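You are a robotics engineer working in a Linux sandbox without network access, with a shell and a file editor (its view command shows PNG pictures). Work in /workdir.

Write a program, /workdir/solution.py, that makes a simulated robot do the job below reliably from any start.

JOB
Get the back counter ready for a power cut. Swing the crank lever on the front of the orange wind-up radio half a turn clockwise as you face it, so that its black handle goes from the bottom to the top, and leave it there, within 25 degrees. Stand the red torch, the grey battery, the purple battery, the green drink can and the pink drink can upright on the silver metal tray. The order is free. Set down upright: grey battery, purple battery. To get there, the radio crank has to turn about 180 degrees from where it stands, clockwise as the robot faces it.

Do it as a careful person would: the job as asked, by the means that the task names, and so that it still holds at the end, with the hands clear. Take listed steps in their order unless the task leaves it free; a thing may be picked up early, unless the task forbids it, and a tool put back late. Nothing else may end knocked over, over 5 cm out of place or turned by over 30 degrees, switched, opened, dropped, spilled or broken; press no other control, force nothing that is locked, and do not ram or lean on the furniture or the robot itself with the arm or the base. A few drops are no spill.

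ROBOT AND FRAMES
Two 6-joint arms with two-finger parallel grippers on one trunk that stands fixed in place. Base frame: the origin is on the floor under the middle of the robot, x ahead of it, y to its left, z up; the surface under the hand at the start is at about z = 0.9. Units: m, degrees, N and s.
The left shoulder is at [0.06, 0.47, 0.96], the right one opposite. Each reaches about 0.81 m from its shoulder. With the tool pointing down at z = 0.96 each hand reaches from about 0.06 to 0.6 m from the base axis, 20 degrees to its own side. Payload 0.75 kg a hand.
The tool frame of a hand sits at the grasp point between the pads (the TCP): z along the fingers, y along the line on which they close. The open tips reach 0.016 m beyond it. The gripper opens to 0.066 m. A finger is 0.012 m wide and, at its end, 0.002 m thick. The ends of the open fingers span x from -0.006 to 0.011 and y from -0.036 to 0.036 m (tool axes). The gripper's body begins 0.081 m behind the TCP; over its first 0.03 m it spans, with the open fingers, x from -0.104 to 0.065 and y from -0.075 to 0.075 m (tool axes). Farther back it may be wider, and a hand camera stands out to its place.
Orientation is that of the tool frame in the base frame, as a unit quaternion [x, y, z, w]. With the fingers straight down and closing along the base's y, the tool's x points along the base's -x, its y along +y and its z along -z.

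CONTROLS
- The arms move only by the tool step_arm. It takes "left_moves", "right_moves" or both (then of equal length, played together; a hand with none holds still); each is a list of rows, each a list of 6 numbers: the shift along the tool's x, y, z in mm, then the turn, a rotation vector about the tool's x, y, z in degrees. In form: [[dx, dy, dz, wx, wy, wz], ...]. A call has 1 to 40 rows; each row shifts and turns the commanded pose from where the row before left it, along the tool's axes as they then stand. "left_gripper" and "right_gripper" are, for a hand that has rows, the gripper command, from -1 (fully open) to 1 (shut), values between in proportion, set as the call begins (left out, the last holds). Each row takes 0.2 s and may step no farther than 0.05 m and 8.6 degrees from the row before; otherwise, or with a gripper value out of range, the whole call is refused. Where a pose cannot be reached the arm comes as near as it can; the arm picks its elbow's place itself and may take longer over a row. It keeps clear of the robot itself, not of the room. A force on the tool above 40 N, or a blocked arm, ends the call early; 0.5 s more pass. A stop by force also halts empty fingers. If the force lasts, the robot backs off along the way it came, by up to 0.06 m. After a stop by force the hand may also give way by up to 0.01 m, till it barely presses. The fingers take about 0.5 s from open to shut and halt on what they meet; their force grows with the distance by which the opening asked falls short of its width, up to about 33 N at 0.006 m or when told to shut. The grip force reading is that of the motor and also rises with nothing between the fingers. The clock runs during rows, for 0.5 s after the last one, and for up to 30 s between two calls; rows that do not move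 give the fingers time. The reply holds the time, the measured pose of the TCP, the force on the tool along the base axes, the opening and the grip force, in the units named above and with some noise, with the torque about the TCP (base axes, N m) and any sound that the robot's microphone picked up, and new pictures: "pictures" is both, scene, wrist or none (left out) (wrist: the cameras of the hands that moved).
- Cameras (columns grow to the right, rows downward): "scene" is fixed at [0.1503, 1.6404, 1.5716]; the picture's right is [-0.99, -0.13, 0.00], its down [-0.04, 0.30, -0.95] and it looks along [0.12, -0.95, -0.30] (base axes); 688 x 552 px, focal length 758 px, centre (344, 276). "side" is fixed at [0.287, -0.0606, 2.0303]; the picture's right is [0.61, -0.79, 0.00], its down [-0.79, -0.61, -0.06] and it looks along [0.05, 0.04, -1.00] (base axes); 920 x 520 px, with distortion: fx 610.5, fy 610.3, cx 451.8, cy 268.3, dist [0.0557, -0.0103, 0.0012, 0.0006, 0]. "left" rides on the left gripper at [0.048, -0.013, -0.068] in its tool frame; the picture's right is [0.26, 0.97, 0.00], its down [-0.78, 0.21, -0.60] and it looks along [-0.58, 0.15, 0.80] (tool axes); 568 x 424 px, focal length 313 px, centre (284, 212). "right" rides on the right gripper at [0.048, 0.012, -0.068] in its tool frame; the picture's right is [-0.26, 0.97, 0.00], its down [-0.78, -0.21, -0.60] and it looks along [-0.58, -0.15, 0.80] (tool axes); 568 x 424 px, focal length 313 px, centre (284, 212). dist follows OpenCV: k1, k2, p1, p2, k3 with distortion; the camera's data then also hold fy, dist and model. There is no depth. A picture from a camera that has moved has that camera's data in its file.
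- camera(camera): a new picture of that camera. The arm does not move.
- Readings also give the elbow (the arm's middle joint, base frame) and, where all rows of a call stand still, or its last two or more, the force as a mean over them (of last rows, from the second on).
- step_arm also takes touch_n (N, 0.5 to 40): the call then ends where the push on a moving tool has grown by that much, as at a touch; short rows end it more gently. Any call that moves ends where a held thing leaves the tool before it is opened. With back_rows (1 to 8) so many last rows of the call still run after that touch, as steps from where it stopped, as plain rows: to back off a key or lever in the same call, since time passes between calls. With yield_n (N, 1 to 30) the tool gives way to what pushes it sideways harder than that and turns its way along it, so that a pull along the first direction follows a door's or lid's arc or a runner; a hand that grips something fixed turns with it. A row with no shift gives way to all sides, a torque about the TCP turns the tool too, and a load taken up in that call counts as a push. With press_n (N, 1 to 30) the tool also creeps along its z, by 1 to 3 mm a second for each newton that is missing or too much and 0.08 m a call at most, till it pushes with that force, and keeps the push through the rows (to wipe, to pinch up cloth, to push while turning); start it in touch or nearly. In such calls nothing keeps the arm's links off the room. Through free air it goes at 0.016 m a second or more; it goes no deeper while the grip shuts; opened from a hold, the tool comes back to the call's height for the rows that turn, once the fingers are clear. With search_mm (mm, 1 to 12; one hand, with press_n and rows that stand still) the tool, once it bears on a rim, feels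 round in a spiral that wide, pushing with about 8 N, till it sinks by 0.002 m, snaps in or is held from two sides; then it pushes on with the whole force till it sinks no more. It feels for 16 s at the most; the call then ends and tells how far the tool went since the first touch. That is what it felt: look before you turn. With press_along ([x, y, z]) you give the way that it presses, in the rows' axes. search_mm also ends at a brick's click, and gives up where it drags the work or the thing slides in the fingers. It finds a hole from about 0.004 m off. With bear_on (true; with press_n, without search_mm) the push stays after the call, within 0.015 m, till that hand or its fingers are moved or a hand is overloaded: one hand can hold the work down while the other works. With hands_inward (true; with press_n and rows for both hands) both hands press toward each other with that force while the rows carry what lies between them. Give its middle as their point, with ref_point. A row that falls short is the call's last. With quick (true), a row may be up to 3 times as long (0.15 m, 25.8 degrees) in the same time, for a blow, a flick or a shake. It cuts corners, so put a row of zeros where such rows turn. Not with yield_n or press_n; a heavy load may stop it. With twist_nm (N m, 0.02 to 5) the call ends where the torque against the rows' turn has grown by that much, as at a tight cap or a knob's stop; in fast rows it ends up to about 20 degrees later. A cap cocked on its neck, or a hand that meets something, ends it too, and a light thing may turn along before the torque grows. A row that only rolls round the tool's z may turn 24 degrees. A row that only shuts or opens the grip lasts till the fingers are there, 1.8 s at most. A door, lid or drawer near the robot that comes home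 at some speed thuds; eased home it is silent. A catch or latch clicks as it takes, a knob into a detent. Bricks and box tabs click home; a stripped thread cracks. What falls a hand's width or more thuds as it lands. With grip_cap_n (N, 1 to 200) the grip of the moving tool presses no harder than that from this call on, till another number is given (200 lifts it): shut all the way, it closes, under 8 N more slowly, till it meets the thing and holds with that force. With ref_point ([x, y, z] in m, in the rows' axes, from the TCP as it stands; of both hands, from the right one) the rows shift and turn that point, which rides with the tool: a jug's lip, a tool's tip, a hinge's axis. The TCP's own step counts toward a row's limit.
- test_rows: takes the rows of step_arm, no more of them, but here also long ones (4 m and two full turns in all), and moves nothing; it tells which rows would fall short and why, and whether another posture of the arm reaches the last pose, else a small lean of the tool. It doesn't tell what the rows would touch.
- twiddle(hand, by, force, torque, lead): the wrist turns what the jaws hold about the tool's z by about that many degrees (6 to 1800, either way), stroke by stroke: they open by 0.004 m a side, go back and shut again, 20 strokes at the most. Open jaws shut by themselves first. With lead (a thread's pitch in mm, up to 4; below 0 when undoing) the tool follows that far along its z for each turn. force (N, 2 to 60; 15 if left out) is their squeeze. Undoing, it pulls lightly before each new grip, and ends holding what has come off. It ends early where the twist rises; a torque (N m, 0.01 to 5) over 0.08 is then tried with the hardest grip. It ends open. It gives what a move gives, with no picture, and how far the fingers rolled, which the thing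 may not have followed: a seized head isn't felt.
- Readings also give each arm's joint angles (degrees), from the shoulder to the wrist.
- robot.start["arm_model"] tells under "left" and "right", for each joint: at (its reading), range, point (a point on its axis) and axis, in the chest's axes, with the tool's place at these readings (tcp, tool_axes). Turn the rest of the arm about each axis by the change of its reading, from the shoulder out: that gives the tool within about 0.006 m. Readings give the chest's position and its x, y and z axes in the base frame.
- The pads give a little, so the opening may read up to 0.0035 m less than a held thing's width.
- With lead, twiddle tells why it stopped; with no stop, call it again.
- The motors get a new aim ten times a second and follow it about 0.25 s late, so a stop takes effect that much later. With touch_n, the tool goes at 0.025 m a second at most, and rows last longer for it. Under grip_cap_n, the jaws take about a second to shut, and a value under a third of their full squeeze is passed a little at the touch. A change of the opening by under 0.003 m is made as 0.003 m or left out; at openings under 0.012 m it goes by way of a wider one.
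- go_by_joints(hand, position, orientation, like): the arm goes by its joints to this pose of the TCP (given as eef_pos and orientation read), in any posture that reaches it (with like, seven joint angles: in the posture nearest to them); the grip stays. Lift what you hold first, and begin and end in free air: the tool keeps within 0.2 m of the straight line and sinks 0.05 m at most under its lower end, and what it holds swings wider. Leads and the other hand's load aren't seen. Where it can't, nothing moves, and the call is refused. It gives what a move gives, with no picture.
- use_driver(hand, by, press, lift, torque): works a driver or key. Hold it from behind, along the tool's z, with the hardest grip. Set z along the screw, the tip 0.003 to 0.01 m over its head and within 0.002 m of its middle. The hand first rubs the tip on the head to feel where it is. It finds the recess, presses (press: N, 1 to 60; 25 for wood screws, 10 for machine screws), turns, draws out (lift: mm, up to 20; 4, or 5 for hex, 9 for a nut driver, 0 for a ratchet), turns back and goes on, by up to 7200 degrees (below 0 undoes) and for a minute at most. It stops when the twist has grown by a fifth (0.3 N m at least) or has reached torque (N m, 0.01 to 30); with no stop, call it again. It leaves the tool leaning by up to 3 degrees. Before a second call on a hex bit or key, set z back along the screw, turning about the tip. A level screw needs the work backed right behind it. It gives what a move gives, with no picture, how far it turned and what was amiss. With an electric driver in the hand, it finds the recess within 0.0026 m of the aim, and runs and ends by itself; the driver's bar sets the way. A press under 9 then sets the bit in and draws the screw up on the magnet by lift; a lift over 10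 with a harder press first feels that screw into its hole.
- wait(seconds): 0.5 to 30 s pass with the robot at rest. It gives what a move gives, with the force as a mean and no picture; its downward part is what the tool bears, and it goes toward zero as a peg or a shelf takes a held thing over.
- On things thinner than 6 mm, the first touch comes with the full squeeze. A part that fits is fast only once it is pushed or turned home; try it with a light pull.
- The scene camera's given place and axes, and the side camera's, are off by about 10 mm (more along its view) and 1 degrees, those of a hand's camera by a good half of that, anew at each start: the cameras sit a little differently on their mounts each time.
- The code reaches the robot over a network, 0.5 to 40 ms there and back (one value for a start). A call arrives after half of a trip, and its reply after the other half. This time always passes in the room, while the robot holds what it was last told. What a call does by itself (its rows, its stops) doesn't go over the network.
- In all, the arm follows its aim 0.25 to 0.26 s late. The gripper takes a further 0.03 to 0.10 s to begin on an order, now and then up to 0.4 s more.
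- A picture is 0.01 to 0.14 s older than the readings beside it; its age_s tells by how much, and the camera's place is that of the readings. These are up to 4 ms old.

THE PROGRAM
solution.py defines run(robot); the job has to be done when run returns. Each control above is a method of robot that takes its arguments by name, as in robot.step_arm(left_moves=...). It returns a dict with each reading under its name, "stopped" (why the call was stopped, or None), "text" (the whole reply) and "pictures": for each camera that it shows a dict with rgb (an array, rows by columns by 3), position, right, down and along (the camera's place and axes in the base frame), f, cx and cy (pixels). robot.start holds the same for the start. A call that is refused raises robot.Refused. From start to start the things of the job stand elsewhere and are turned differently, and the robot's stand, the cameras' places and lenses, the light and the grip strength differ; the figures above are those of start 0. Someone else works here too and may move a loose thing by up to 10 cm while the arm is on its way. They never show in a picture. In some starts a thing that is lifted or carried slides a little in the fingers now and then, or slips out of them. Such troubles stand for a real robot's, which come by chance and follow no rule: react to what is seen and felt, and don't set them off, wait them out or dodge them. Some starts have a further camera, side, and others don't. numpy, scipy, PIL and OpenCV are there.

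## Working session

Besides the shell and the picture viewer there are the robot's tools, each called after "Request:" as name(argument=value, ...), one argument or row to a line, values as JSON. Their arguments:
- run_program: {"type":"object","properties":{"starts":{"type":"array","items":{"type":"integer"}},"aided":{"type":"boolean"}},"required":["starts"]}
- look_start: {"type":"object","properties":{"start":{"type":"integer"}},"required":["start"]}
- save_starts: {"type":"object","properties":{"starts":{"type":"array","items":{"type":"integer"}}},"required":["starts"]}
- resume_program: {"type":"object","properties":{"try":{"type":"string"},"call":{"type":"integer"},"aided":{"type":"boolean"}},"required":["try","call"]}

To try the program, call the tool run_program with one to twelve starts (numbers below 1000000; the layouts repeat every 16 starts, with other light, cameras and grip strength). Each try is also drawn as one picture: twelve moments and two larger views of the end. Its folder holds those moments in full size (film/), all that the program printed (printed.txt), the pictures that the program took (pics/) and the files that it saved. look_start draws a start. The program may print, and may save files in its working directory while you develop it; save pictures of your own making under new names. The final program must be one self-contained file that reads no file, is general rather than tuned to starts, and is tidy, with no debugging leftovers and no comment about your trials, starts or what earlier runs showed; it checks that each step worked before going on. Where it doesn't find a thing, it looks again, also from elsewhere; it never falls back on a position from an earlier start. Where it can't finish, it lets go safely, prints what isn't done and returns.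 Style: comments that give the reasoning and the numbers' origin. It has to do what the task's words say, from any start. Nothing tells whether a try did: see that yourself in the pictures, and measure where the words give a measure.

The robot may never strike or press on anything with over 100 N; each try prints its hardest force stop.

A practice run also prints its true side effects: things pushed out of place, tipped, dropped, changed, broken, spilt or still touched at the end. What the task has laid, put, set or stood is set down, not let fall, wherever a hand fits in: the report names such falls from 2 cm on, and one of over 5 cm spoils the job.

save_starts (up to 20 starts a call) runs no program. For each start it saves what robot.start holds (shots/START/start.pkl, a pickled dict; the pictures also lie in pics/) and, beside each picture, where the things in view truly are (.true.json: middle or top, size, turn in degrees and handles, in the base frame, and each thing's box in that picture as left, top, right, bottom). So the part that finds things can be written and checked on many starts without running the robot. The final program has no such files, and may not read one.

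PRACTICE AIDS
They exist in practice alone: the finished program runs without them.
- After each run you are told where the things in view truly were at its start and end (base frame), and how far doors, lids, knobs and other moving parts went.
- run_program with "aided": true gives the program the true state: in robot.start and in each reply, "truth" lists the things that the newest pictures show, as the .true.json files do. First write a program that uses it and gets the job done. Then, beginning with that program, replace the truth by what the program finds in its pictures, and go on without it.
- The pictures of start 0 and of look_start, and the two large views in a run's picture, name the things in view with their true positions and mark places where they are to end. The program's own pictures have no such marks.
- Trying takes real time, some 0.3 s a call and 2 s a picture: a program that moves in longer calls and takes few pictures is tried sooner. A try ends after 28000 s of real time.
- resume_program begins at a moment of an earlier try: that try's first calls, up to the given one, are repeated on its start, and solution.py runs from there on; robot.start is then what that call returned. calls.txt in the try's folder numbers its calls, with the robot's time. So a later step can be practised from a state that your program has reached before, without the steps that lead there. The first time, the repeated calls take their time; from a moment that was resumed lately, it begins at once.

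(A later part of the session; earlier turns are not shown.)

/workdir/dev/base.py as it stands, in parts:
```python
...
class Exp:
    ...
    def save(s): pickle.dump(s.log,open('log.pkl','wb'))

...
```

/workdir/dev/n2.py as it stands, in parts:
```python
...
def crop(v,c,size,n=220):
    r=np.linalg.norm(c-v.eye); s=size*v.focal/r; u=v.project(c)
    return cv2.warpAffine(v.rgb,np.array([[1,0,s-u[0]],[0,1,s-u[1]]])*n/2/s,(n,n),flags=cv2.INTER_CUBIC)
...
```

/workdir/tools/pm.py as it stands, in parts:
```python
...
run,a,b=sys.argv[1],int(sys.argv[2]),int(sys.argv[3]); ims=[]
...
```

Request:
run_program(
  starts=[2024,2025,2026,2027,2028,2029,2030,2031,2032,2033,2034,2035],
)

```text
start 2024: the program ran to its end; ended at 543 s after 239 calls; force stops 0; side effects: none; picture: runs/048_start2024/film.png
truly, at the start (base frame, m): radio crank middle [0.707, 0.14, 0.961], turned to 0.0 degrees (shut 0.0, open 360.0); torch battery middle [0.504, -0.3, 0.93], turned 107.0 degrees; baking tray middle [0.484, -0.008, 0.909], turned -5.0 degrees; torch middle [0.334, -0.369, 0.975], turned 44.0 degrees; torch battery middle [0.467, -0.229, 0.93], turned -177.0 degrees; drink can middle [0.331, 0.406, 0.967], turned 176.0 degrees; drink can middle [0.42, 0.23, 0.967], turned 32.0 degrees; pod key middle [0.615, 0.324, 0.904], turned -72.0 degrees
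truly, at the end (base frame, m): radio crank middle [0.707, 0.14, 1.009], turned to 181.2 degrees (shut 0.0, open 360.0); torch battery middle [0.567, -0.073, 0.934], turned -161.0 degrees; baking tray middle [0.484, -0.008, 0.909], turned -5.0 degrees; torch middle [0.472, -0.074, 0.979], turned 67.0 degrees; torch battery middle [0.379, -0.062, 0.934], turned -95.0 degrees; drink can middle [0.386, 0.034, 0.971], turned 136.0 degrees; drink can middle [0.507, 0.024, 0.971], turned 6.0 degrees
truly, parts that move: radio crank turns from 0 (shut) to 360 (open) degrees: 0 at the start, 0 to 181.2 on the way, 181.2 at the end; wind-up radio power switch turns from 0 (shut) to 90 (open) degrees: 0 at the start, 0 to 0 on the way, 0 at the end
Done: the crank is at the top and the things are on the tray.

start 2025: the program ran to its end; ended at 530 s after 247 calls; force stops 0; side effects: none; picture: runs/048_start2025/film.png
truly, at the start (base frame, m): radio crank middle [0.657, 0.04, 0.961], turned to 0.0 degrees (shut 0.0, open 360.0); torch battery middle [0.464, -0.27, 0.93], turned -125.0 degrees; baking tray middle [0.453, -0.009, 0.909], turned 162.0 degrees; torch middle [0.442, -0.361, 0.975], turned 6.0 degrees; torch battery middle [0.54, -0.308, 0.93], turned 175.0 degrees; drink can middle [0.35, 0.389, 0.967], turned 136.0 degrees; drink can middle [0.479, 0.392, 0.967], turned 95.0 degrees; wind-up radio power switch middle [0.67, 0.15, 1.035], turned to 0.0 degrees (shut 0.0, open 90.0); pod key middle [0.612, 0.33, 0.904], turned -72.0 degrees
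truly, at the end (base frame, m): radio crank middle [0.657, 0.04, 1.009], turned to 179.8 degrees (shut 0.0, open 360.0); torch battery middle [0.543, -0.034, 0.934], turned -78.0 degrees; baking tray middle [0.453, -0.009, 0.909], turned 161.0 degrees; torch middle [0.358, -0.011, 0.979], turned 46.0 degrees; torch battery middle [0.463, -0.078, 0.934], turned -145.0 degrees; drink can middle [0.463, 0.026, 0.971], turned 58.0 degrees; drink can middle [0.385, 0.089, 0.971], turned 41.0 degrees
truly, parts that move: radio crank turns from 0 (shut) to 360 (open) degrees: 0 at the start, 0 to 179.8 on the way, 179.8 at the end; wind-up radio power switch turns from 0 (shut) to 90 (open) degrees: 0 at the start, 0 to 0 on the way, 0 at the end; pod key cabinet door turns from 0 (shut) to 105 (open) degrees: 0 at the start, 0 to 0 on the way, 0 at the end
Done: the crank is at the top and the things are on the tray.

start 2026: the program ran to its end; ended at 538 s after 245 calls; force stops 0; side effects: none; picture: runs/048_start2026/film.png
truly, at the start (base frame, m): radio crank middle [0.657, 0.09, 0.961], turned to 0.0 degrees (shut 0.0, open 360.0); torch battery middle [0.333, -0.348, 0.93], turned 74.0 degrees; baking tray middle [0.506, -0.01, 0.909], turned -107.0 degrees; torch middle [0.409, -0.344, 0.975], turned 66.0 degrees; torch battery middle [0.479, -0.378, 0.93], turned -158.0 degrees; drink can middle [0.314, 0.366, 0.967], turned -167.0 degrees; drink can middle [0.452, 0.281, 0.967], turned -90.0 degrees; pod key middle [0.566, 0.454, 0.904], turned -90.0 degrees; pod key middle [0.566, 0.397, 0.904], turned -84.0 degrees
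truly, at the end (base frame, m): radio crank middle [0.657, 0.09, 1.009], turned to 180.0 degrees (shut 0.0, open 360.0); torch battery middle [0.542, -0.081, 0.934], turned 148.0 degrees; baking tray middle [0.506, -0.01, 0.909], turned -107.0 degrees; torch middle [0.406, -0.074, 0.979], turned 94.0 degrees; torch battery middle [0.492, -0.135, 0.934], turned -14.0 degrees; drink can middle [0.497, 0.099, 0.971], turned 160.0 degrees; drink can middle [0.497, 0.0, 0.971], turned -127.0 degrees
truly, parts that move: radio crank turns from 0 (shut) to 360 (open) degrees: 0 at the start, 0 to 180 on the way, 180 at the end; wind-up radio power switch turns from 0 (shut) to 90 (open) degrees: 0 at the start, 0 to 0 on the way, 0 at the end
Done: the crank is at the top and the things are on the tray.

start 2027: the program ran to its end; ended at 598 s after 266 calls; force stops 0; side effects: none; picture: runs/048_start2027/film.png
truly, at the start (base frame, m): radio crank middle [0.707, -0.06, 0.961], turned to 0.0 degrees (shut 0.0, open 360.0); torch battery middle [0.504, -0.425, 0.93], turned -14.0 degrees; baking tray middle [0.481, -0.014, 0.909], turned 8.0 degrees; torch middle [0.474, -0.337, 0.975], turned -178.0 degrees; torch battery middle [0.547, -0.265, 0.93], turned -126.0 degrees; drink can middle [0.361, 0.348, 0.967], turned 121.0 degrees; drink can middle [0.393, 0.243, 0.967], turned 161.0 degrees; pod key middle [0.615, 0.265, 0.904], turned -72.0 degrees; wind-up radio power switch middle [0.72, 0.05, 1.035], turned to 0.0 degrees (shut 0.0, open 90.0)
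truly, at the end (base frame, m): radio crank middle [0.707, -0.06, 1.009], turned to 179.7 degrees (shut 0.0, open 360.0); torch battery middle [0.483, -0.074, 0.934], turned 44.0 degrees; baking tray middle [0.481, -0.014, 0.909], turned 8.0 degrees; torch middle [0.352, -0.032, 0.979], turned -140.0 degrees; torch battery middle [0.573, -0.059, 0.934], turned -66.0 degrees; drink can middle [0.437, 0.018, 0.971], turned 107.0 degrees; drink can middle [0.551, 0.038, 0.971], turned 107.0 degrees
truly, parts that move: radio crank turns from 0 (shut) to 360 (open) degrees: 0 at the start, -0.3 to 179.7 on the way, 179.7 at the end; wind-up radio power switch turns from 0 (shut) to 90 (open) degrees: 0 at the start, 0 to 0 on the way, 0 at the end
Setback (grey battery): the grey battery doesn't show where it was
Done: the crank is at the top and the things are on the tray.

start 2028: the program ran to its end; ended at 656 s after 285 calls; force stops 0; side effects: none; picture: runs/048_start2028/film.png
truly, at the start (base frame, m): radio crank middle [0.657, 0.14, 0.961], turned to 0.0 degrees (shut 0.0, open 360.0); torch battery middle [0.31, -0.302, 0.93], turned 109.0 degrees; baking tray middle [0.487, 0.164, 0.909], turned -178.0 degrees; torch middle [0.361, -0.21, 0.975], turned 24.0 degrees; torch battery middle [0.627, -0.199, 0.93], turned 52.0 degrees; drink can middle [0.319, 0.419, 0.967], turned 1.0 degrees; drink can middle [0.457, 0.412, 0.967], turned -74.0 degrees; wind-up radio power switch middle [0.67, 0.25, 1.035], turned to 0.0 degrees (shut 0.0, open 90.0); pod key middle [0.609, 0.43, 0.904], turned -72.0 degrees; pod key middle [0.61, 0.486, 0.904], turned -78.0 degrees
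truly, at the end (base frame, m): radio crank middle [0.657, 0.138, 1.009], turned to 184.0 degrees (shut 0.0, open 360.0); torch battery middle [0.36, 0.092, 0.934], turned 150.0 degrees; baking tray middle [0.487, 0.164, 0.909], turned -178.0 degrees; torch middle [0.447, 0.099, 0.979], turned 80.0 degrees; torch battery middle [0.387, 0.162, 0.934], turned 59.0 degrees; drink can middle [0.481, 0.201, 0.971], turned -21.0 degrees; drink can middle [0.58, 0.172, 0.971], turned -130.0 degrees
truly, parts that move: radio crank turns from 0 (shut) to 360 (open) degrees: 0 at the start, -0.4 to 184 on the way, 184 at the end; wind-up radio power switch turns from 0 (shut) to 90 (open) degrees: 0 at the start, 0 to 0 on the way, 0 at the end
Setback (red torch): stopped in row 16 (right hand): the held thing left the tool; the commanded pose is now the measured one
Done: the crank is at the top and the things are on the tray.

start 2029: the program ran to its end; ended at 727 s after 302 calls; force stops 0; side effects: none; picture: runs/048_start2029/film.png
truly, at the start (base frame, m): radio crank middle [0.707, 0.09, 0.961], turned to 0.0 degrees (shut 0.0, open 360.0); torch battery middle [0.55, -0.272, 0.93], turned -109.0 degrees; baking tray middle [0.486, 0.162, 0.909], turned 19.0 degrees; torch middle [0.511, -0.193, 0.975], turned -20.0 degrees; torch battery middle [0.59, -0.151, 0.93], turned -27.0 degrees; drink can middle [0.358, 0.552, 0.967], turned 108.0 degrees; drink can middle [0.414, 0.413, 0.967], turned -176.0 degrees; wind-up radio power switch middle [0.72, 0.2, 1.035], turned to 0.0 degrees (shut 0.0, open 90.0)
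truly, at the end (base frame, m): radio crank middle [0.707, 0.089, 1.009], turned to 182.5 degrees (shut 0.0, open 360.0); torch battery middle [0.38, 0.118, 0.934], turned -110.0 degrees; baking tray middle [0.486, 0.162, 0.909], turned 19.0 degrees; torch middle [0.49, 0.08, 0.979], turned 19.0 degrees; torch battery middle [0.396, 0.056, 0.934], turned 15.0 degrees; drink can middle [0.583, 0.161, 0.971], turned 77.0 degrees; drink can middle [0.475, 0.195, 0.971], turned 159.0 degrees
truly, parts that move: radio crank turns from 0 (shut) to 360 (open) degrees: 0 at the start, -0.1 to 182.5 on the way, 182.5 at the end; wind-up radio power switch turns from 0 (shut) to 90 (open) degrees: 0 at the start, 0 to 0 on the way, 0 at the end; pod key cabinet door turns from 0 (shut) to 105 (open) degrees: 0 at the start, 0 to 0 on the way, 0 at the end
Setback (red torch): the red torch doesn't show where it was
Setback (red torch): the red torch doesn't show where it was
Setback (purple battery): the purple battery doesn't show where it was
Setback (purple battery): the purple battery doesn't show where it was
Done: the crank is at the top and the things are on the tray.

start 2030: the program ran to its end; ended at 546 s after 252 calls; force stops 0; side effects: none; picture: runs/048_start2030/film.png
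truly, at the start (base frame, m): radio crank middle [0.657, 0.14, 0.961], turned to 0.0 degrees (shut 0.0, open 360.0); torch battery middle [0.566, -0.308, 0.93], turned 165.0 degrees; baking tray middle [0.44, 0.099, 0.909], turned 149.0 degrees; torch middle [0.411, -0.17, 0.975], turned -66.0 degrees; torch battery middle [0.483, -0.176, 0.93], turned 82.0 degrees; drink can middle [0.37, 0.519, 0.967], turned -3.0 degrees; drink can middle [0.547, 0.45, 0.967], turned 97.0 degrees; wind-up radio power switch middle [0.67, 0.25, 1.035], turned to 0.0 degrees (shut 0.0, open 90.0)
truly, at the end (base frame, m): radio crank middle [0.657, 0.139, 1.009], turned to 182.3 degrees (shut 0.0, open 360.0); torch battery middle [0.487, -0.005, 0.934], turned -69.0 degrees; baking tray middle [0.44, 0.099, 0.909], turned 149.0 degrees; torch middle [0.304, 0.103, 0.979], turned -39.0 degrees; torch battery middle [0.409, 0.04, 0.934], turned 121.0 degrees; drink can middle [0.398, 0.168, 0.971], turned -53.0 degrees; drink can middle [0.505, 0.104, 0.971], turned 60.0 degrees
truly, parts that move: radio crank turns from 0 (shut) to 360 (open) degrees: 0 at the start, 0 to 182.3 on the way, 182.3 at the end; wind-up radio power switch turns from 0 (shut) to 90 (open) degrees: 0 at the start, 0 to 0 on the way, 0 at the end; pod key cabinet door turns from 0 (shut) to 105 (open) degrees: 0 at the start, 0 to 0 on the way, 0 at the end
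Done: the crank is at the top and the things are on the tray.

start 2031: the program ran to its end; ended at 521 s after 245 calls; force stops 0; side effects: none; picture: runs/048_start2031/film.png
truly, at the start (base frame, m): radio crank middle [0.707, -0.16, 0.961], turned to 0.0 degrees (shut 0.0, open 360.0); torch battery middle [0.517, -0.389, 0.93], turned -53.0 degrees; baking tray middle [0.477, -0.062, 0.909], turned -12.0 degrees; torch middle [0.419, -0.373, 0.975], turned 103.0 degrees; torch battery middle [0.624, -0.378, 0.93], turned -148.0 degrees; drink can middle [0.474, 0.19, 0.967], turned 5.0 degrees; drink can middle [0.447, 0.311, 0.967], turned -8.0 degrees; pod key middle [0.615, 0.266, 0.904], turned -72.0 degrees; pod key middle [0.616, 0.322, 0.904], turned -78.0 degrees
truly, at the end (base frame, m): radio crank middle [0.707, -0.163, 1.008], turned to 187.6 degrees (shut 0.0, open 360.0); torch battery middle [0.598, -0.077, 0.934], turned 2.0 degrees; baking tray middle [0.477, -0.062, 0.909], turned -12.0 degrees; torch middle [0.377, -0.082, 0.979], turned 139.0 degrees; torch battery middle [0.529, -0.137, 0.934], turned -92.0 degrees; drink can middle [0.511, -0.024, 0.971], turned -73.0 degrees; drink can middle [0.4, 0.025, 0.971], turned -39.0 degrees
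truly, parts that move: radio crank turns from 0 (shut) to 360 (open) degrees: 0 at the start, 0 to 187.6 on the way, 187.6 at the end; wind-up radio power switch turns from 0 (shut) to 90 (open) degrees: 0 at the start, 0 to 0 on the way, 0 at the end; petty cash box lid turns from 0 (shut) to 105 (open) degrees: -0 at the start, -0 to -0 on the way, -0 at the end
Done: the crank is at the top and the things are on the tray.

start 2032: the program ran to its end; ended at 543 s after 252 calls; force stops 0; side effects: none; picture: runs/048_start2032/film.png
truly, at the start (base frame, m): radio crank middle [0.657, 0.09, 0.961], turned to 0.0 degrees (shut 0.0, open 360.0); torch battery middle [0.308, -0.386, 0.93], turned -103.0 degrees; baking tray middle [0.475, 0.037, 0.909], turned 82.0 degrees; torch middle [0.38, -0.243, 0.975], turned 52.0 degrees; torch battery middle [0.503, -0.314, 0.93], turned 45.0 degrees; drink can middle [0.364, 0.408, 0.967], turned 133.0 degrees; drink can middle [0.368, 0.303, 0.967], turned -91.0 degrees; pod key middle [0.565, 0.309, 0.904], turned -72.0 degrees; pod key middle [0.565, 0.366, 0.904], turned -78.0 degrees; wind-up radio power switch middle [0.67, 0.2, 1.035], turned to 0.0 degrees (shut 0.0, open 90.0)
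truly, at the end (base frame, m): radio crank middle [0.657, 0.088, 1.008], turned to 185.0 degrees (shut 0.0, open 360.0); torch battery middle [0.389, -0.078, 0.934], turned -83.0 degrees; baking tray middle [0.475, 0.037, 0.909], turned 82.0 degrees; torch middle [0.437, 0.011, 0.979], turned 69.0 degrees; torch battery middle [0.492, -0.091, 0.934], turned 113.0 degrees; drink can middle [0.412, 0.142, 0.971], turned 106.0 degrees; drink can middle [0.517, 0.126, 0.971], turned -156.0 degrees
truly, parts that move: radio crank turns from 0 (shut) to 360 (open) degrees: 0 at the start, -0.2 to 185 on the way, 185 at the end; wind-up radio power switch turns from 0 (shut) to 90 (open) degrees: 0 at the start, 0 to 0 on the way, 0 at the end
The pink can has slid 29 mm in the fingers.
Done: the crank is at the top and the things are on the tray.

start 2033: the program ran to its end; ended at 544 s after 255 calls; force stops 0; side effects: none; picture: runs/048_start2033/film.png
truly, at the start (base frame, m): radio crank middle [0.707, -0.16, 0.961], turned to 0.0 degrees (shut 0.0, open 360.0); torch battery middle [0.499, -0.315, 0.93], turned 85.0 degrees; baking tray middle [0.462, -0.105, 0.909], turned 3.0 degrees; torch middle [0.362, -0.361, 0.975], turned 51.0 degrees; torch battery middle [0.56, -0.293, 0.93], turned -6.0 degrees; drink can middle [0.393, 0.206, 0.967], turned -157.0 degrees; drink can middle [0.559, 0.103, 0.967], turned -95.0 degrees; pod key middle [0.615, 0.237, 0.904], turned -72.0 degrees; pod key middle [0.616, 0.293, 0.904], turned -78.0 degrees
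truly, at the end (base frame, m): radio crank middle [0.707, -0.162, 1.008], turned to 185.7 degrees (shut 0.0, open 360.0); torch battery middle [0.358, -0.18, 0.934], turned 124.0 degrees; baking tray middle [0.462, -0.105, 0.909], turned 3.0 degrees; torch middle [0.442, -0.105, 0.979], turned 75.0 degrees; torch battery middle [0.546, -0.158, 0.934], turned 52.0 degrees; drink can middle [0.342, -0.081, 0.971], turned 163.0 degrees; drink can middle [0.527, -0.03, 0.971], turned -90.0 degrees
truly, parts that move: radio crank turns from 0 (shut) to 360 (open) degrees: 0 at the start, 0 to 185.7 on the way, 185.7 at the end; wind-up radio power switch turns from 0 (shut) to 90 (open) degrees: 0 at the start, 0 to 0 on the way, 0 at the end; pod key cabinet door turns from 0 (shut) to 105 (open) degrees: 0 at the start, 0 to 0 on the way, 0 at the end
Done: the crank is at the top and the things are on the tray.

start 2034: the program ran to its end; ended at 534 s after 245 calls; force stops 0; side effects: none; picture: runs/048_start2034/film.png
truly, at the start (base frame, m): radio crank middle [0.707, -0.16, 0.961], turned to 0.0 degrees (shut 0.0, open 360.0); torch battery middle [0.519, -0.614, 0.93], turned -22.0 degrees; baking tray middle [0.408, -0.135, 0.909], turned -87.0 degrees; torch middle [0.41, -0.465, 0.975], turned -179.0 degrees; torch battery middle [0.596, -0.366, 0.93], turned -98.0 degrees; drink can middle [0.389, 0.263, 0.967], turned 38.0 degrees; drink can middle [0.363, 0.148, 0.967], turned 133.0 degrees; pod key middle [0.586, 0.3, 0.904], turned -90.0 degrees; pod key middle [0.586, 0.243, 0.904], turned -84.0 degrees; petty cash box lid middle [0.723, 0.62, 0.976], turned to -0.0 degrees (shut 0.0, open 105.0); pod key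 middle [0.586, 0.186, 0.904], turned -78.0 degrees; petty cash box middle [0.725, 0.62, 0.926], turned -90.0 degrees; pod key middle [0.585, 0.13, 0.904], turned -72.0 degrees
truly, at the end (base frame, m): radio crank middle [0.707, -0.16, 1.009], turned to 179.5 degrees (shut 0.0, open 360.0); torch battery middle [0.42, -0.26, 0.934], turned 119.0 degrees; baking tray middle [0.408, -0.135, 0.909], turned -87.0 degrees; torch middle [0.354, -0.201, 0.979], turned -136.0 degrees; torch battery middle [0.421, -0.139, 0.934], turned -70.0 degrees; drink can middle [0.314, -0.044, 0.971], turned 35.0 degrees; drink can middle [0.421, -0.046, 0.971], turned 80.0 degrees
truly, parts that move: radio crank turns from 0 (shut) to 360 (open) degrees: 0 at the start, 0 to 179.5 on the way, 179.5 at the end; petty cash box lid turns from 0 (shut) to 105 (open) degrees: -0 at the start, -0 to -0 on the way, -0 at the end; wind-up radio power switch turns from 0 (shut) to 90 (open) degrees: 0 at the start, 0 to 0 on the way, 0 at the end
The pink can has slid 4 mm in the fingers.
Done: the crank is at the top and the things are on the tray.

start 2035: the program ran to its end; ended at 536 s after 252 calls; force stops 0; side effects: none; picture: runs/048_start2035/film.png
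truly, at the start (base frame, m): radio crank middle [0.657, 0.09, 0.961], turned to 0.0 degrees (shut 0.0, open 360.0); torch battery middle [0.412, -0.322, 0.93], turned 139.0 degrees; baking tray middle [0.458, 0.031, 0.909], turned 15.0 degrees; torch middle [0.35, -0.215, 0.975], turned -152.0 degrees; torch battery middle [0.571, -0.219, 0.93], turned -39.0 degrees; drink can middle [0.386, 0.47, 0.967], turned -135.0 degrees; drink can middle [0.451, 0.289, 0.967], turned 16.0 degrees; pod key middle [0.533, 0.38, 0.904], turned -72.0 degrees; wind-up radio power switch middle [0.67, 0.2, 1.035], turned to 0.0 degrees (shut 0.0, open 90.0); pod key middle [0.533, 0.437, 0.904], turned -78.0 degrees
truly, at the end (base frame, m): radio crank middle [0.657, 0.089, 1.009], turned to 183.0 degrees (shut 0.0, open 360.0); torch battery middle [0.381, -0.057, 0.934], turned -129.0 degrees; baking tray middle [0.458, 0.031, 0.909], turned 15.0 degrees; torch middle [0.462, -0.005, 0.979], turned -144.0 degrees; torch battery middle [0.354, 0.036, 0.934], turned -20.0 degrees; drink can middle [0.437, 0.092, 0.971], turned -180.0 degrees; drink can middle [0.536, 0.085, 0.971], turned -12.0 degrees
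truly, parts that move: radio crank turns from 0 (shut) to 360 (open) degrees: 0 at the start, -0.3 to 183 on the way, 183 at the end; wind-up radio power switch turns from 0 (shut) to 90 (open) degrees: 0 at the start, 0 to 0 on the way, 0 at the end
Done: the crank is at the top and the things are on the tray.
```

```bash
cd /workdir && md5sum solution.py && cat tools/ends.py && python tools/ends.py 048 && ls -la view/e0.png view/e1.png
```

```text
4695370213096a07695d8f06fe3246e0  solution.py
import sys, glob
from PIL import Image, ImageDraw
pre = sys.argv[1]
fs = sorted(glob.glob(f"runs/{pre}_start*/film.png"))
for part in range(0, len(fs), 6):
    sheet = Image.new("RGB", (2 * 1000, 3 * 400))
    for k, f in enumerate(fs[part:part + 6]):
        im = Image.open(f).convert("RGB")
        a = im.crop((70, 600, 530, 1000)); b = im.crop((690, 600, 1230, 1000))
        x, y = (k % 2) * 1000, (k // 2) * 400
        sheet.paste(a, (x, y)); sheet.paste(b, (x + 460, y))
        ImageDraw.Draw(sheet).text((x + 4, y + 4), f.split("/")[1], fill=(255, 0, 0))
    sheet.save(f"view/e{part // 6}.png")
-rw-r--r-- 1 agent agent 2839409 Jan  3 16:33 view/e0.png
-rw-r--r-- 1 agent agent 2895347 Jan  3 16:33 view/e1.png
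```

View /workdir/view/e0.png

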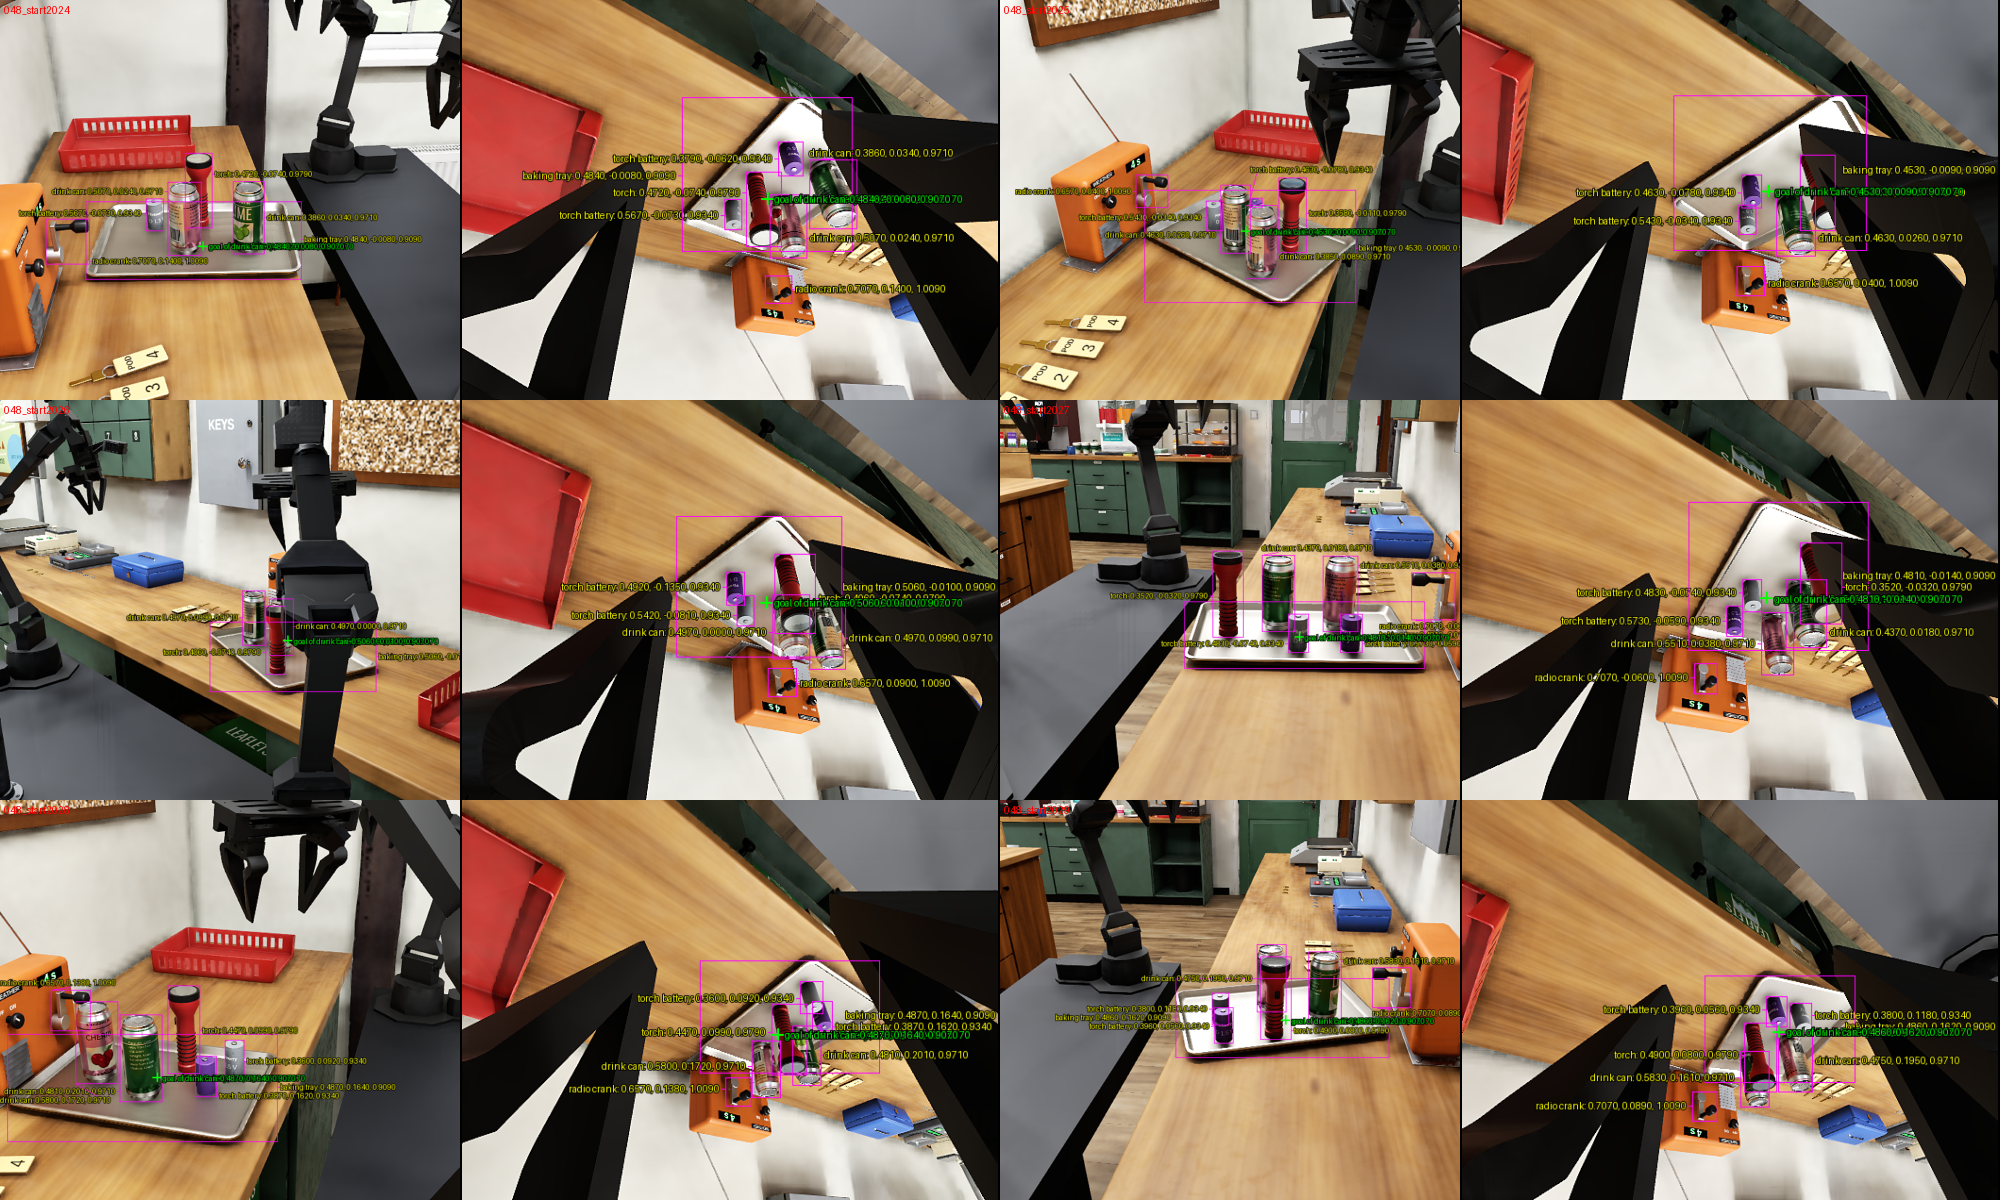

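View /workdir/view/e1.png

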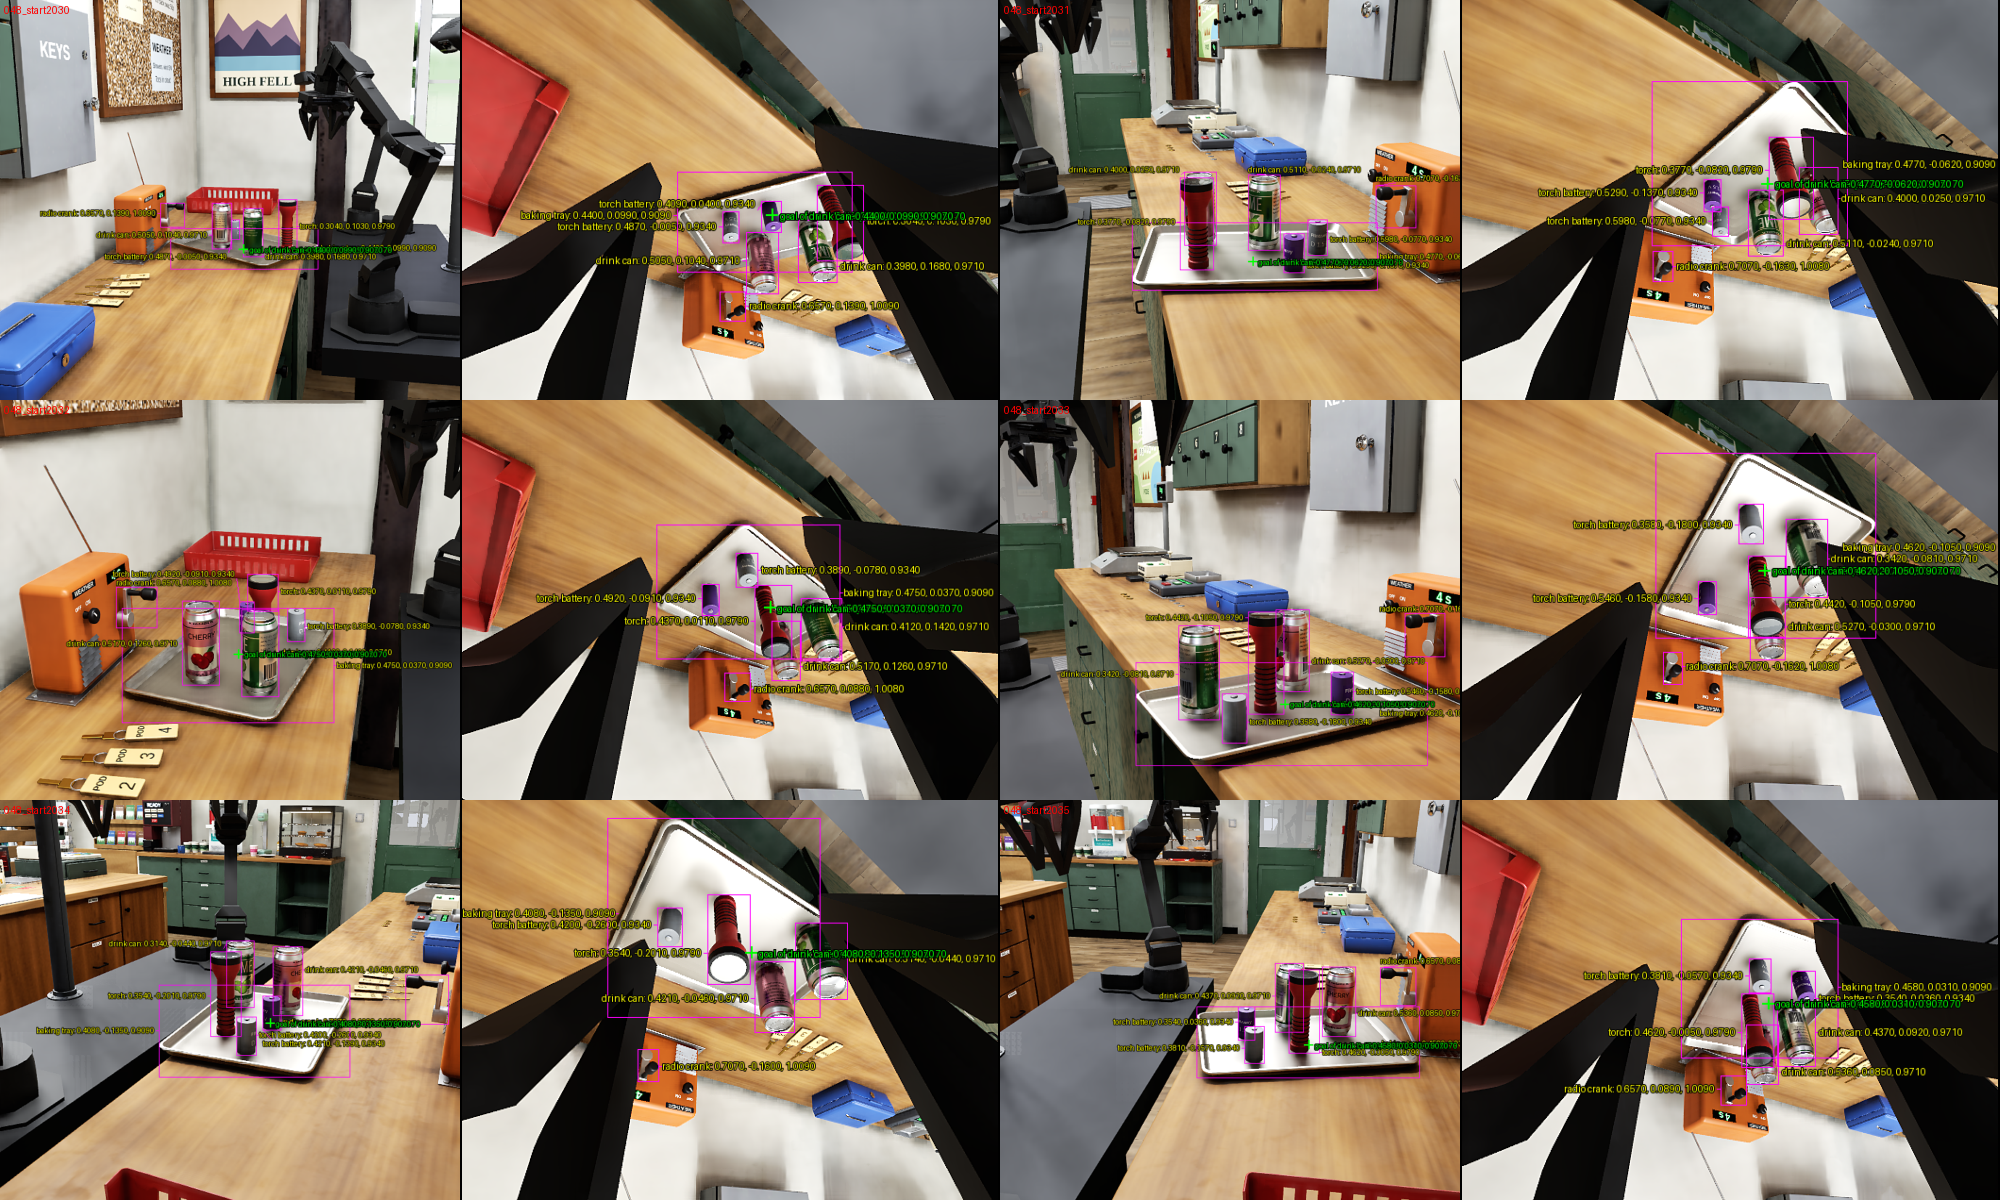

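```bash
cd /workdir && python - <<'E'
from PIL import Image
a=[Image.open(f'runs/048_start{n}/film.png').convert('RGB').crop((0,0,1280,600)) for n in (2028,2029)]
s=Image.new('RGB',(1280,1200)); s.paste(a[0],(0,0)); s.paste(a[1],(0,600)); s.save('view/b.png')
E
cat tools/pm.py; ls runs/048_start2029/pics | grep png | tr '\n' ' '
```

```text
import cv2,numpy as np,glob,sys
run,a,b=sys.argv[1],int(sys.argv[2]),int(sys.argv[3]); ims=[]
for f in sorted(glob.glob(f'/workdir/runs/{run}/pics/*t.png')):
    n=f.split('/')[-1][:-4]
    if a<=int(n[:3])<=b:
        im=cv2.resize(cv2.imread(f),(380,284)); cv2.putText(im,n,(5,20),0,0.7,(0,255,0),2); ims.append(im)
ims+=[0*ims[0]]*(-len(ims)%5)
cv2.imwrite('/workdir/view/a.png',np.vstack([np.hstack(ims[i:i+5]) for i in range(0,len(ims),5)]))
000_left.png 000_right.png 000_scene.png 000_side.png 001_left.png 002_left.png 004_left.png 005_right.png 007_right.png 008_right.png 013_left.png 017_right.png 022_left.png 026_left.png 029_left.png 056_left.png 059_left.png 073_left.png 076_left.png 094_left.png 096_left.png 110_left.png 114_right.png 118_right.png 121_left.png 124_left.png 127_right.png 130_right.png 132_right.png 136_right.png 140_left.png 142_left.png 145_right.png 148_right.png 150_right.png 154_right.png 156_right.png 159_right.png 162_right.png 166_right.png 168_right.png 169_left.png 181_right.png 184_left.png 188_left.png 192_left.png 195_left.png 197_left.png 200_left.png 202_left.png 203_right.png 216_left.png 218_left.png 221_left.png 225_left.png 229_left.png 231_left.png 233_left.png 235_left.png 236_right.png 248_left.png 251_right.png 254_left.png 257_left.png 260_right.png 262_right.png 264_right.png 268_left.png 270_left.png 273_right.png 275_right.png 278_right.png 281_right.png 283_right.png 286_right.png 288_right.png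 290_right.png 293_right.png 294_left.png 306_right.png 308_right.png 311_right.png 313_right.png 317_right.png 320_right.png 322_right.png 324_right.png 325_left.png 336_right.png 340_left.png 343_right.png 346_left.png 
```

View /workdir/view/b.png

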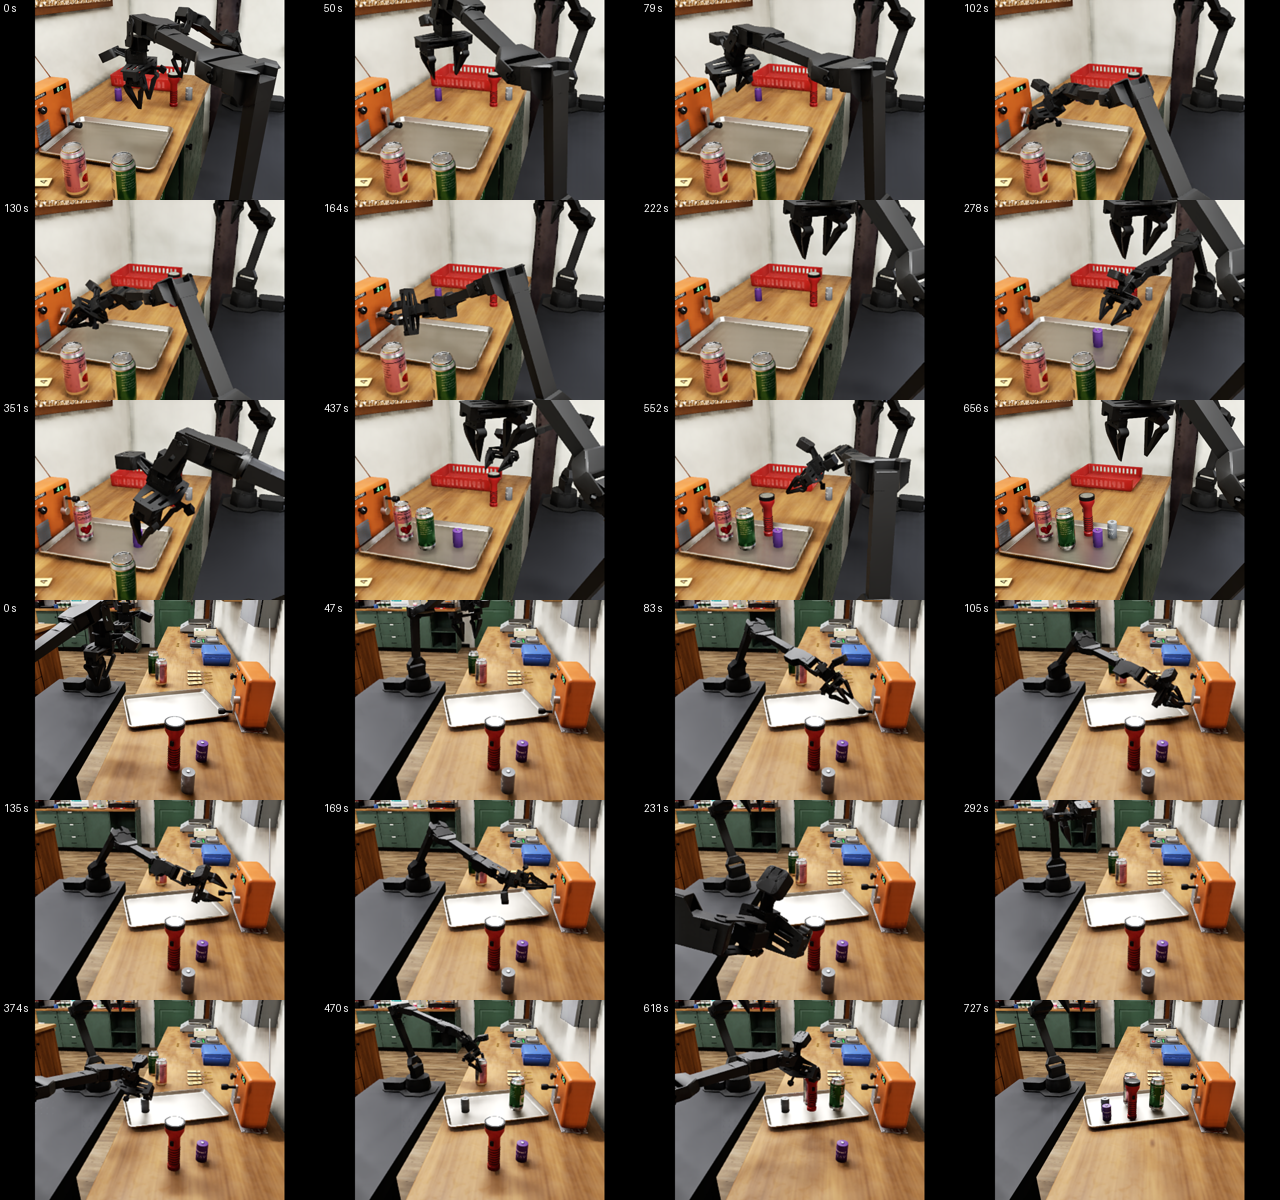

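```bash
cd /workdir && python - <<'E'
import cv2,numpy as np
ims=[]
for n in (114,118,132,136,150,154,260,262,264,278,281,283,286,306,308):
    im=cv2.resize(cv2.imread(f'runs/048_start2029/pics/{n}_right.png'),(380,284)); cv2.putText(im,str(n),(5,20),0,0.7,(0,255,0),2); ims.append(im)
cv2.imwrite('view/a.png',np.vstack([np.hstack(ims[i:i+5]) for i in range(0,len(ims),5)]))
E
```

```text
(no output)
```

View /workdir/view/a.png

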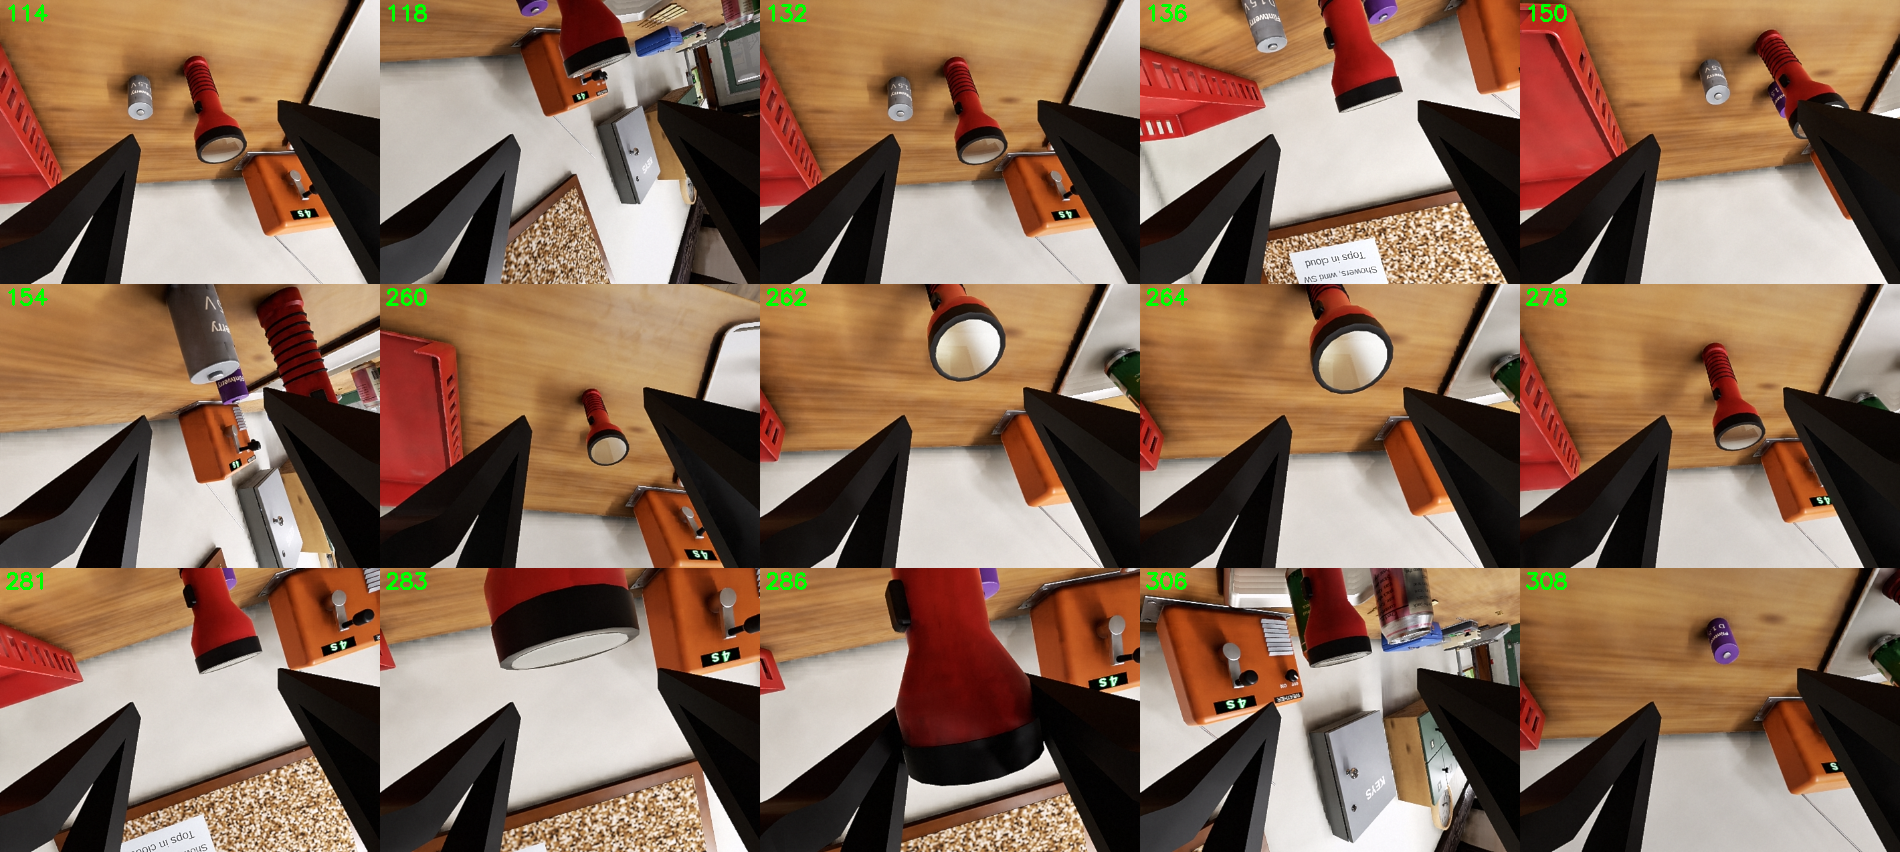

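```bash
cd /workdir/dev && cat pics.py | head -30; cat ../runs/048_start2029/pics/136_right.json; grep -n "class View" -A32 ../src/20_view.py
```

```text
from lib import *
import json,os
_S=pickle.load(open('/workdir/shots/0/start.pkl','rb'))
def _mount(h):
    p=_S['pictures'][h]; R=Rotation.from_quat(_S[h+'_orientation']).as_matrix()
    return R.T@np.array([p[k] for k in('right','down','along')]).T, R.T@(np.array(p['position'])-_S[h+'_eef_pos'])
MT={h:_mount(h) for h in HANDS}
def names(run): return [os.path.basename(f)[:-4] for f in sorted(glob.glob('/workdir/runs/%s/pics/*t.png'%run)) if not os.path.basename(f).startswith('000')]
def pic(run,n):
    f='/workdir/runs/%s/pics/%s'%(run,n); h=n.split('_')[1]
    p=json.load(open(f+'.json')); p={k:np.array(v) if isinstance(v,list) else v for k,v in p.items()}
    p['rgb']=np.ascontiguousarray(cv2.imread(f+'.png')[...,::-1])
    R=Rotation.from_matrix(np.array([p[k] for k in('right','down','along')]).T@MT[h][0].T).as_matrix()
    return h,p,(p['position']-R@MT[h][1],R)
def width_of(p,pose,b):
    dark=p['rgb'].max(2)<60; best=None
    v=View(p,pose,OPEN,b)
    for w in (.066,.058,.054,.052,.033,.024):
        m=np.zeros(dark.shape,np.uint8)
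        for corners in finger_outlines(w):
            a,bb,c,d=v.project(v.tcp+corners@(turn(v.tilt)@v.tool).T); cv2.fillPoly(m,[np.int32([a,bb,c,d])],1)
        s=dark[m>0].mean()
        if best is None or s>best[0]+.003: best=s,w
    return best[1]
def replay(run):
    """yields (name, view, width, scene) after the survey; the scene is tracked roughly"""
    N=names(run); B={h:Bias(h) for h in HANDS}; views=[]; scene=Scene()
    for h in HANDS:
        sh=[pic(run,'000_'+h)]+[pic(run,n) for n in N if n.endswith(h)][:3]
        q,m=fit_mount(h,[s[1] for s in sh],sh[-1][2])
{"position": [0.3313, -0.1855, 1.0737], "right": [0.0977, 0.9666, 0.2371], "down": [-0.1542, -0.2206, 0.9631], "along": [0.9832, -0.1307, 0.1275], "f": 312.7, "cx": 284.0, "cy": 212.0, "age_s": 0.055}91:class View:
92-    """A picture of a hand's camera, made ready for matching models against it."""
93-
94-    def __init__(self, picture, pose, width, bias):
95-        self.picture, self.bias, (self.tcp, self.tool) = picture, bias, pose
96-        self.rgb, self.focal, self.centre = picture["rgb"], picture["f"], np.array([picture["cx"], picture["cy"]])
97-        self.colours = {name: np.float16(shade) for name, shade in colour_maps(self.rgb).items()}
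98-        self.align()
99-        free = np.zeros(self.rgb.shape[:2], np.uint8)
100-        free[1:-1, 1:-1] = 1
101-        for corners in finger_outlines(width):
102-            a, b, c, d = self.project(self.tcp + corners @ (turn(self.tilt) @ self.tool).T)
103-            cv2.fillPoly(free, [np.int32([b + 6 * (a - b), b, c, c + 6 * (d - c)])], 0)
104-        self.free = cv2.erode(free, np.ones((7, 7), np.uint8))
105-
106-    def align(self):
107-        """Place the camera by what is known of its hand's bias now."""
108-        self.tilt, self.doubt = self.bias.tilt(self.tcp, self.tool)
109-        self.axes = turn(self.tilt) @ np.array([self.picture[name] for name in ("right", "down", "along")]).T
110-        self.eye = self.tcp + turn(self.tilt) @ (self.picture["position"] - self.tcp + self.tool @ self.bias.mount)
111-        return self
112-
113-    def without(self, patches):
114-        """The same view with some patches, and the black of an arm, counted as out of sight."""
115-        view = copy(self)
116-        view.free = self.free * (cv2.dilate(np.float32(self.colours["black"]), np.ones((5, 5), np.uint8)) < 0.5)
117-        for patch in patches:
118-            cv2.fillConvexPoly(view.free, patch, 0)
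119-        return view
120-
121-    def project(self, points):
122-        local = (points - self.eye) @ self.axes
123-        return local[..., :2] / np.maximum(local[..., 2:], 0.002) * self.focal + self.centre
```

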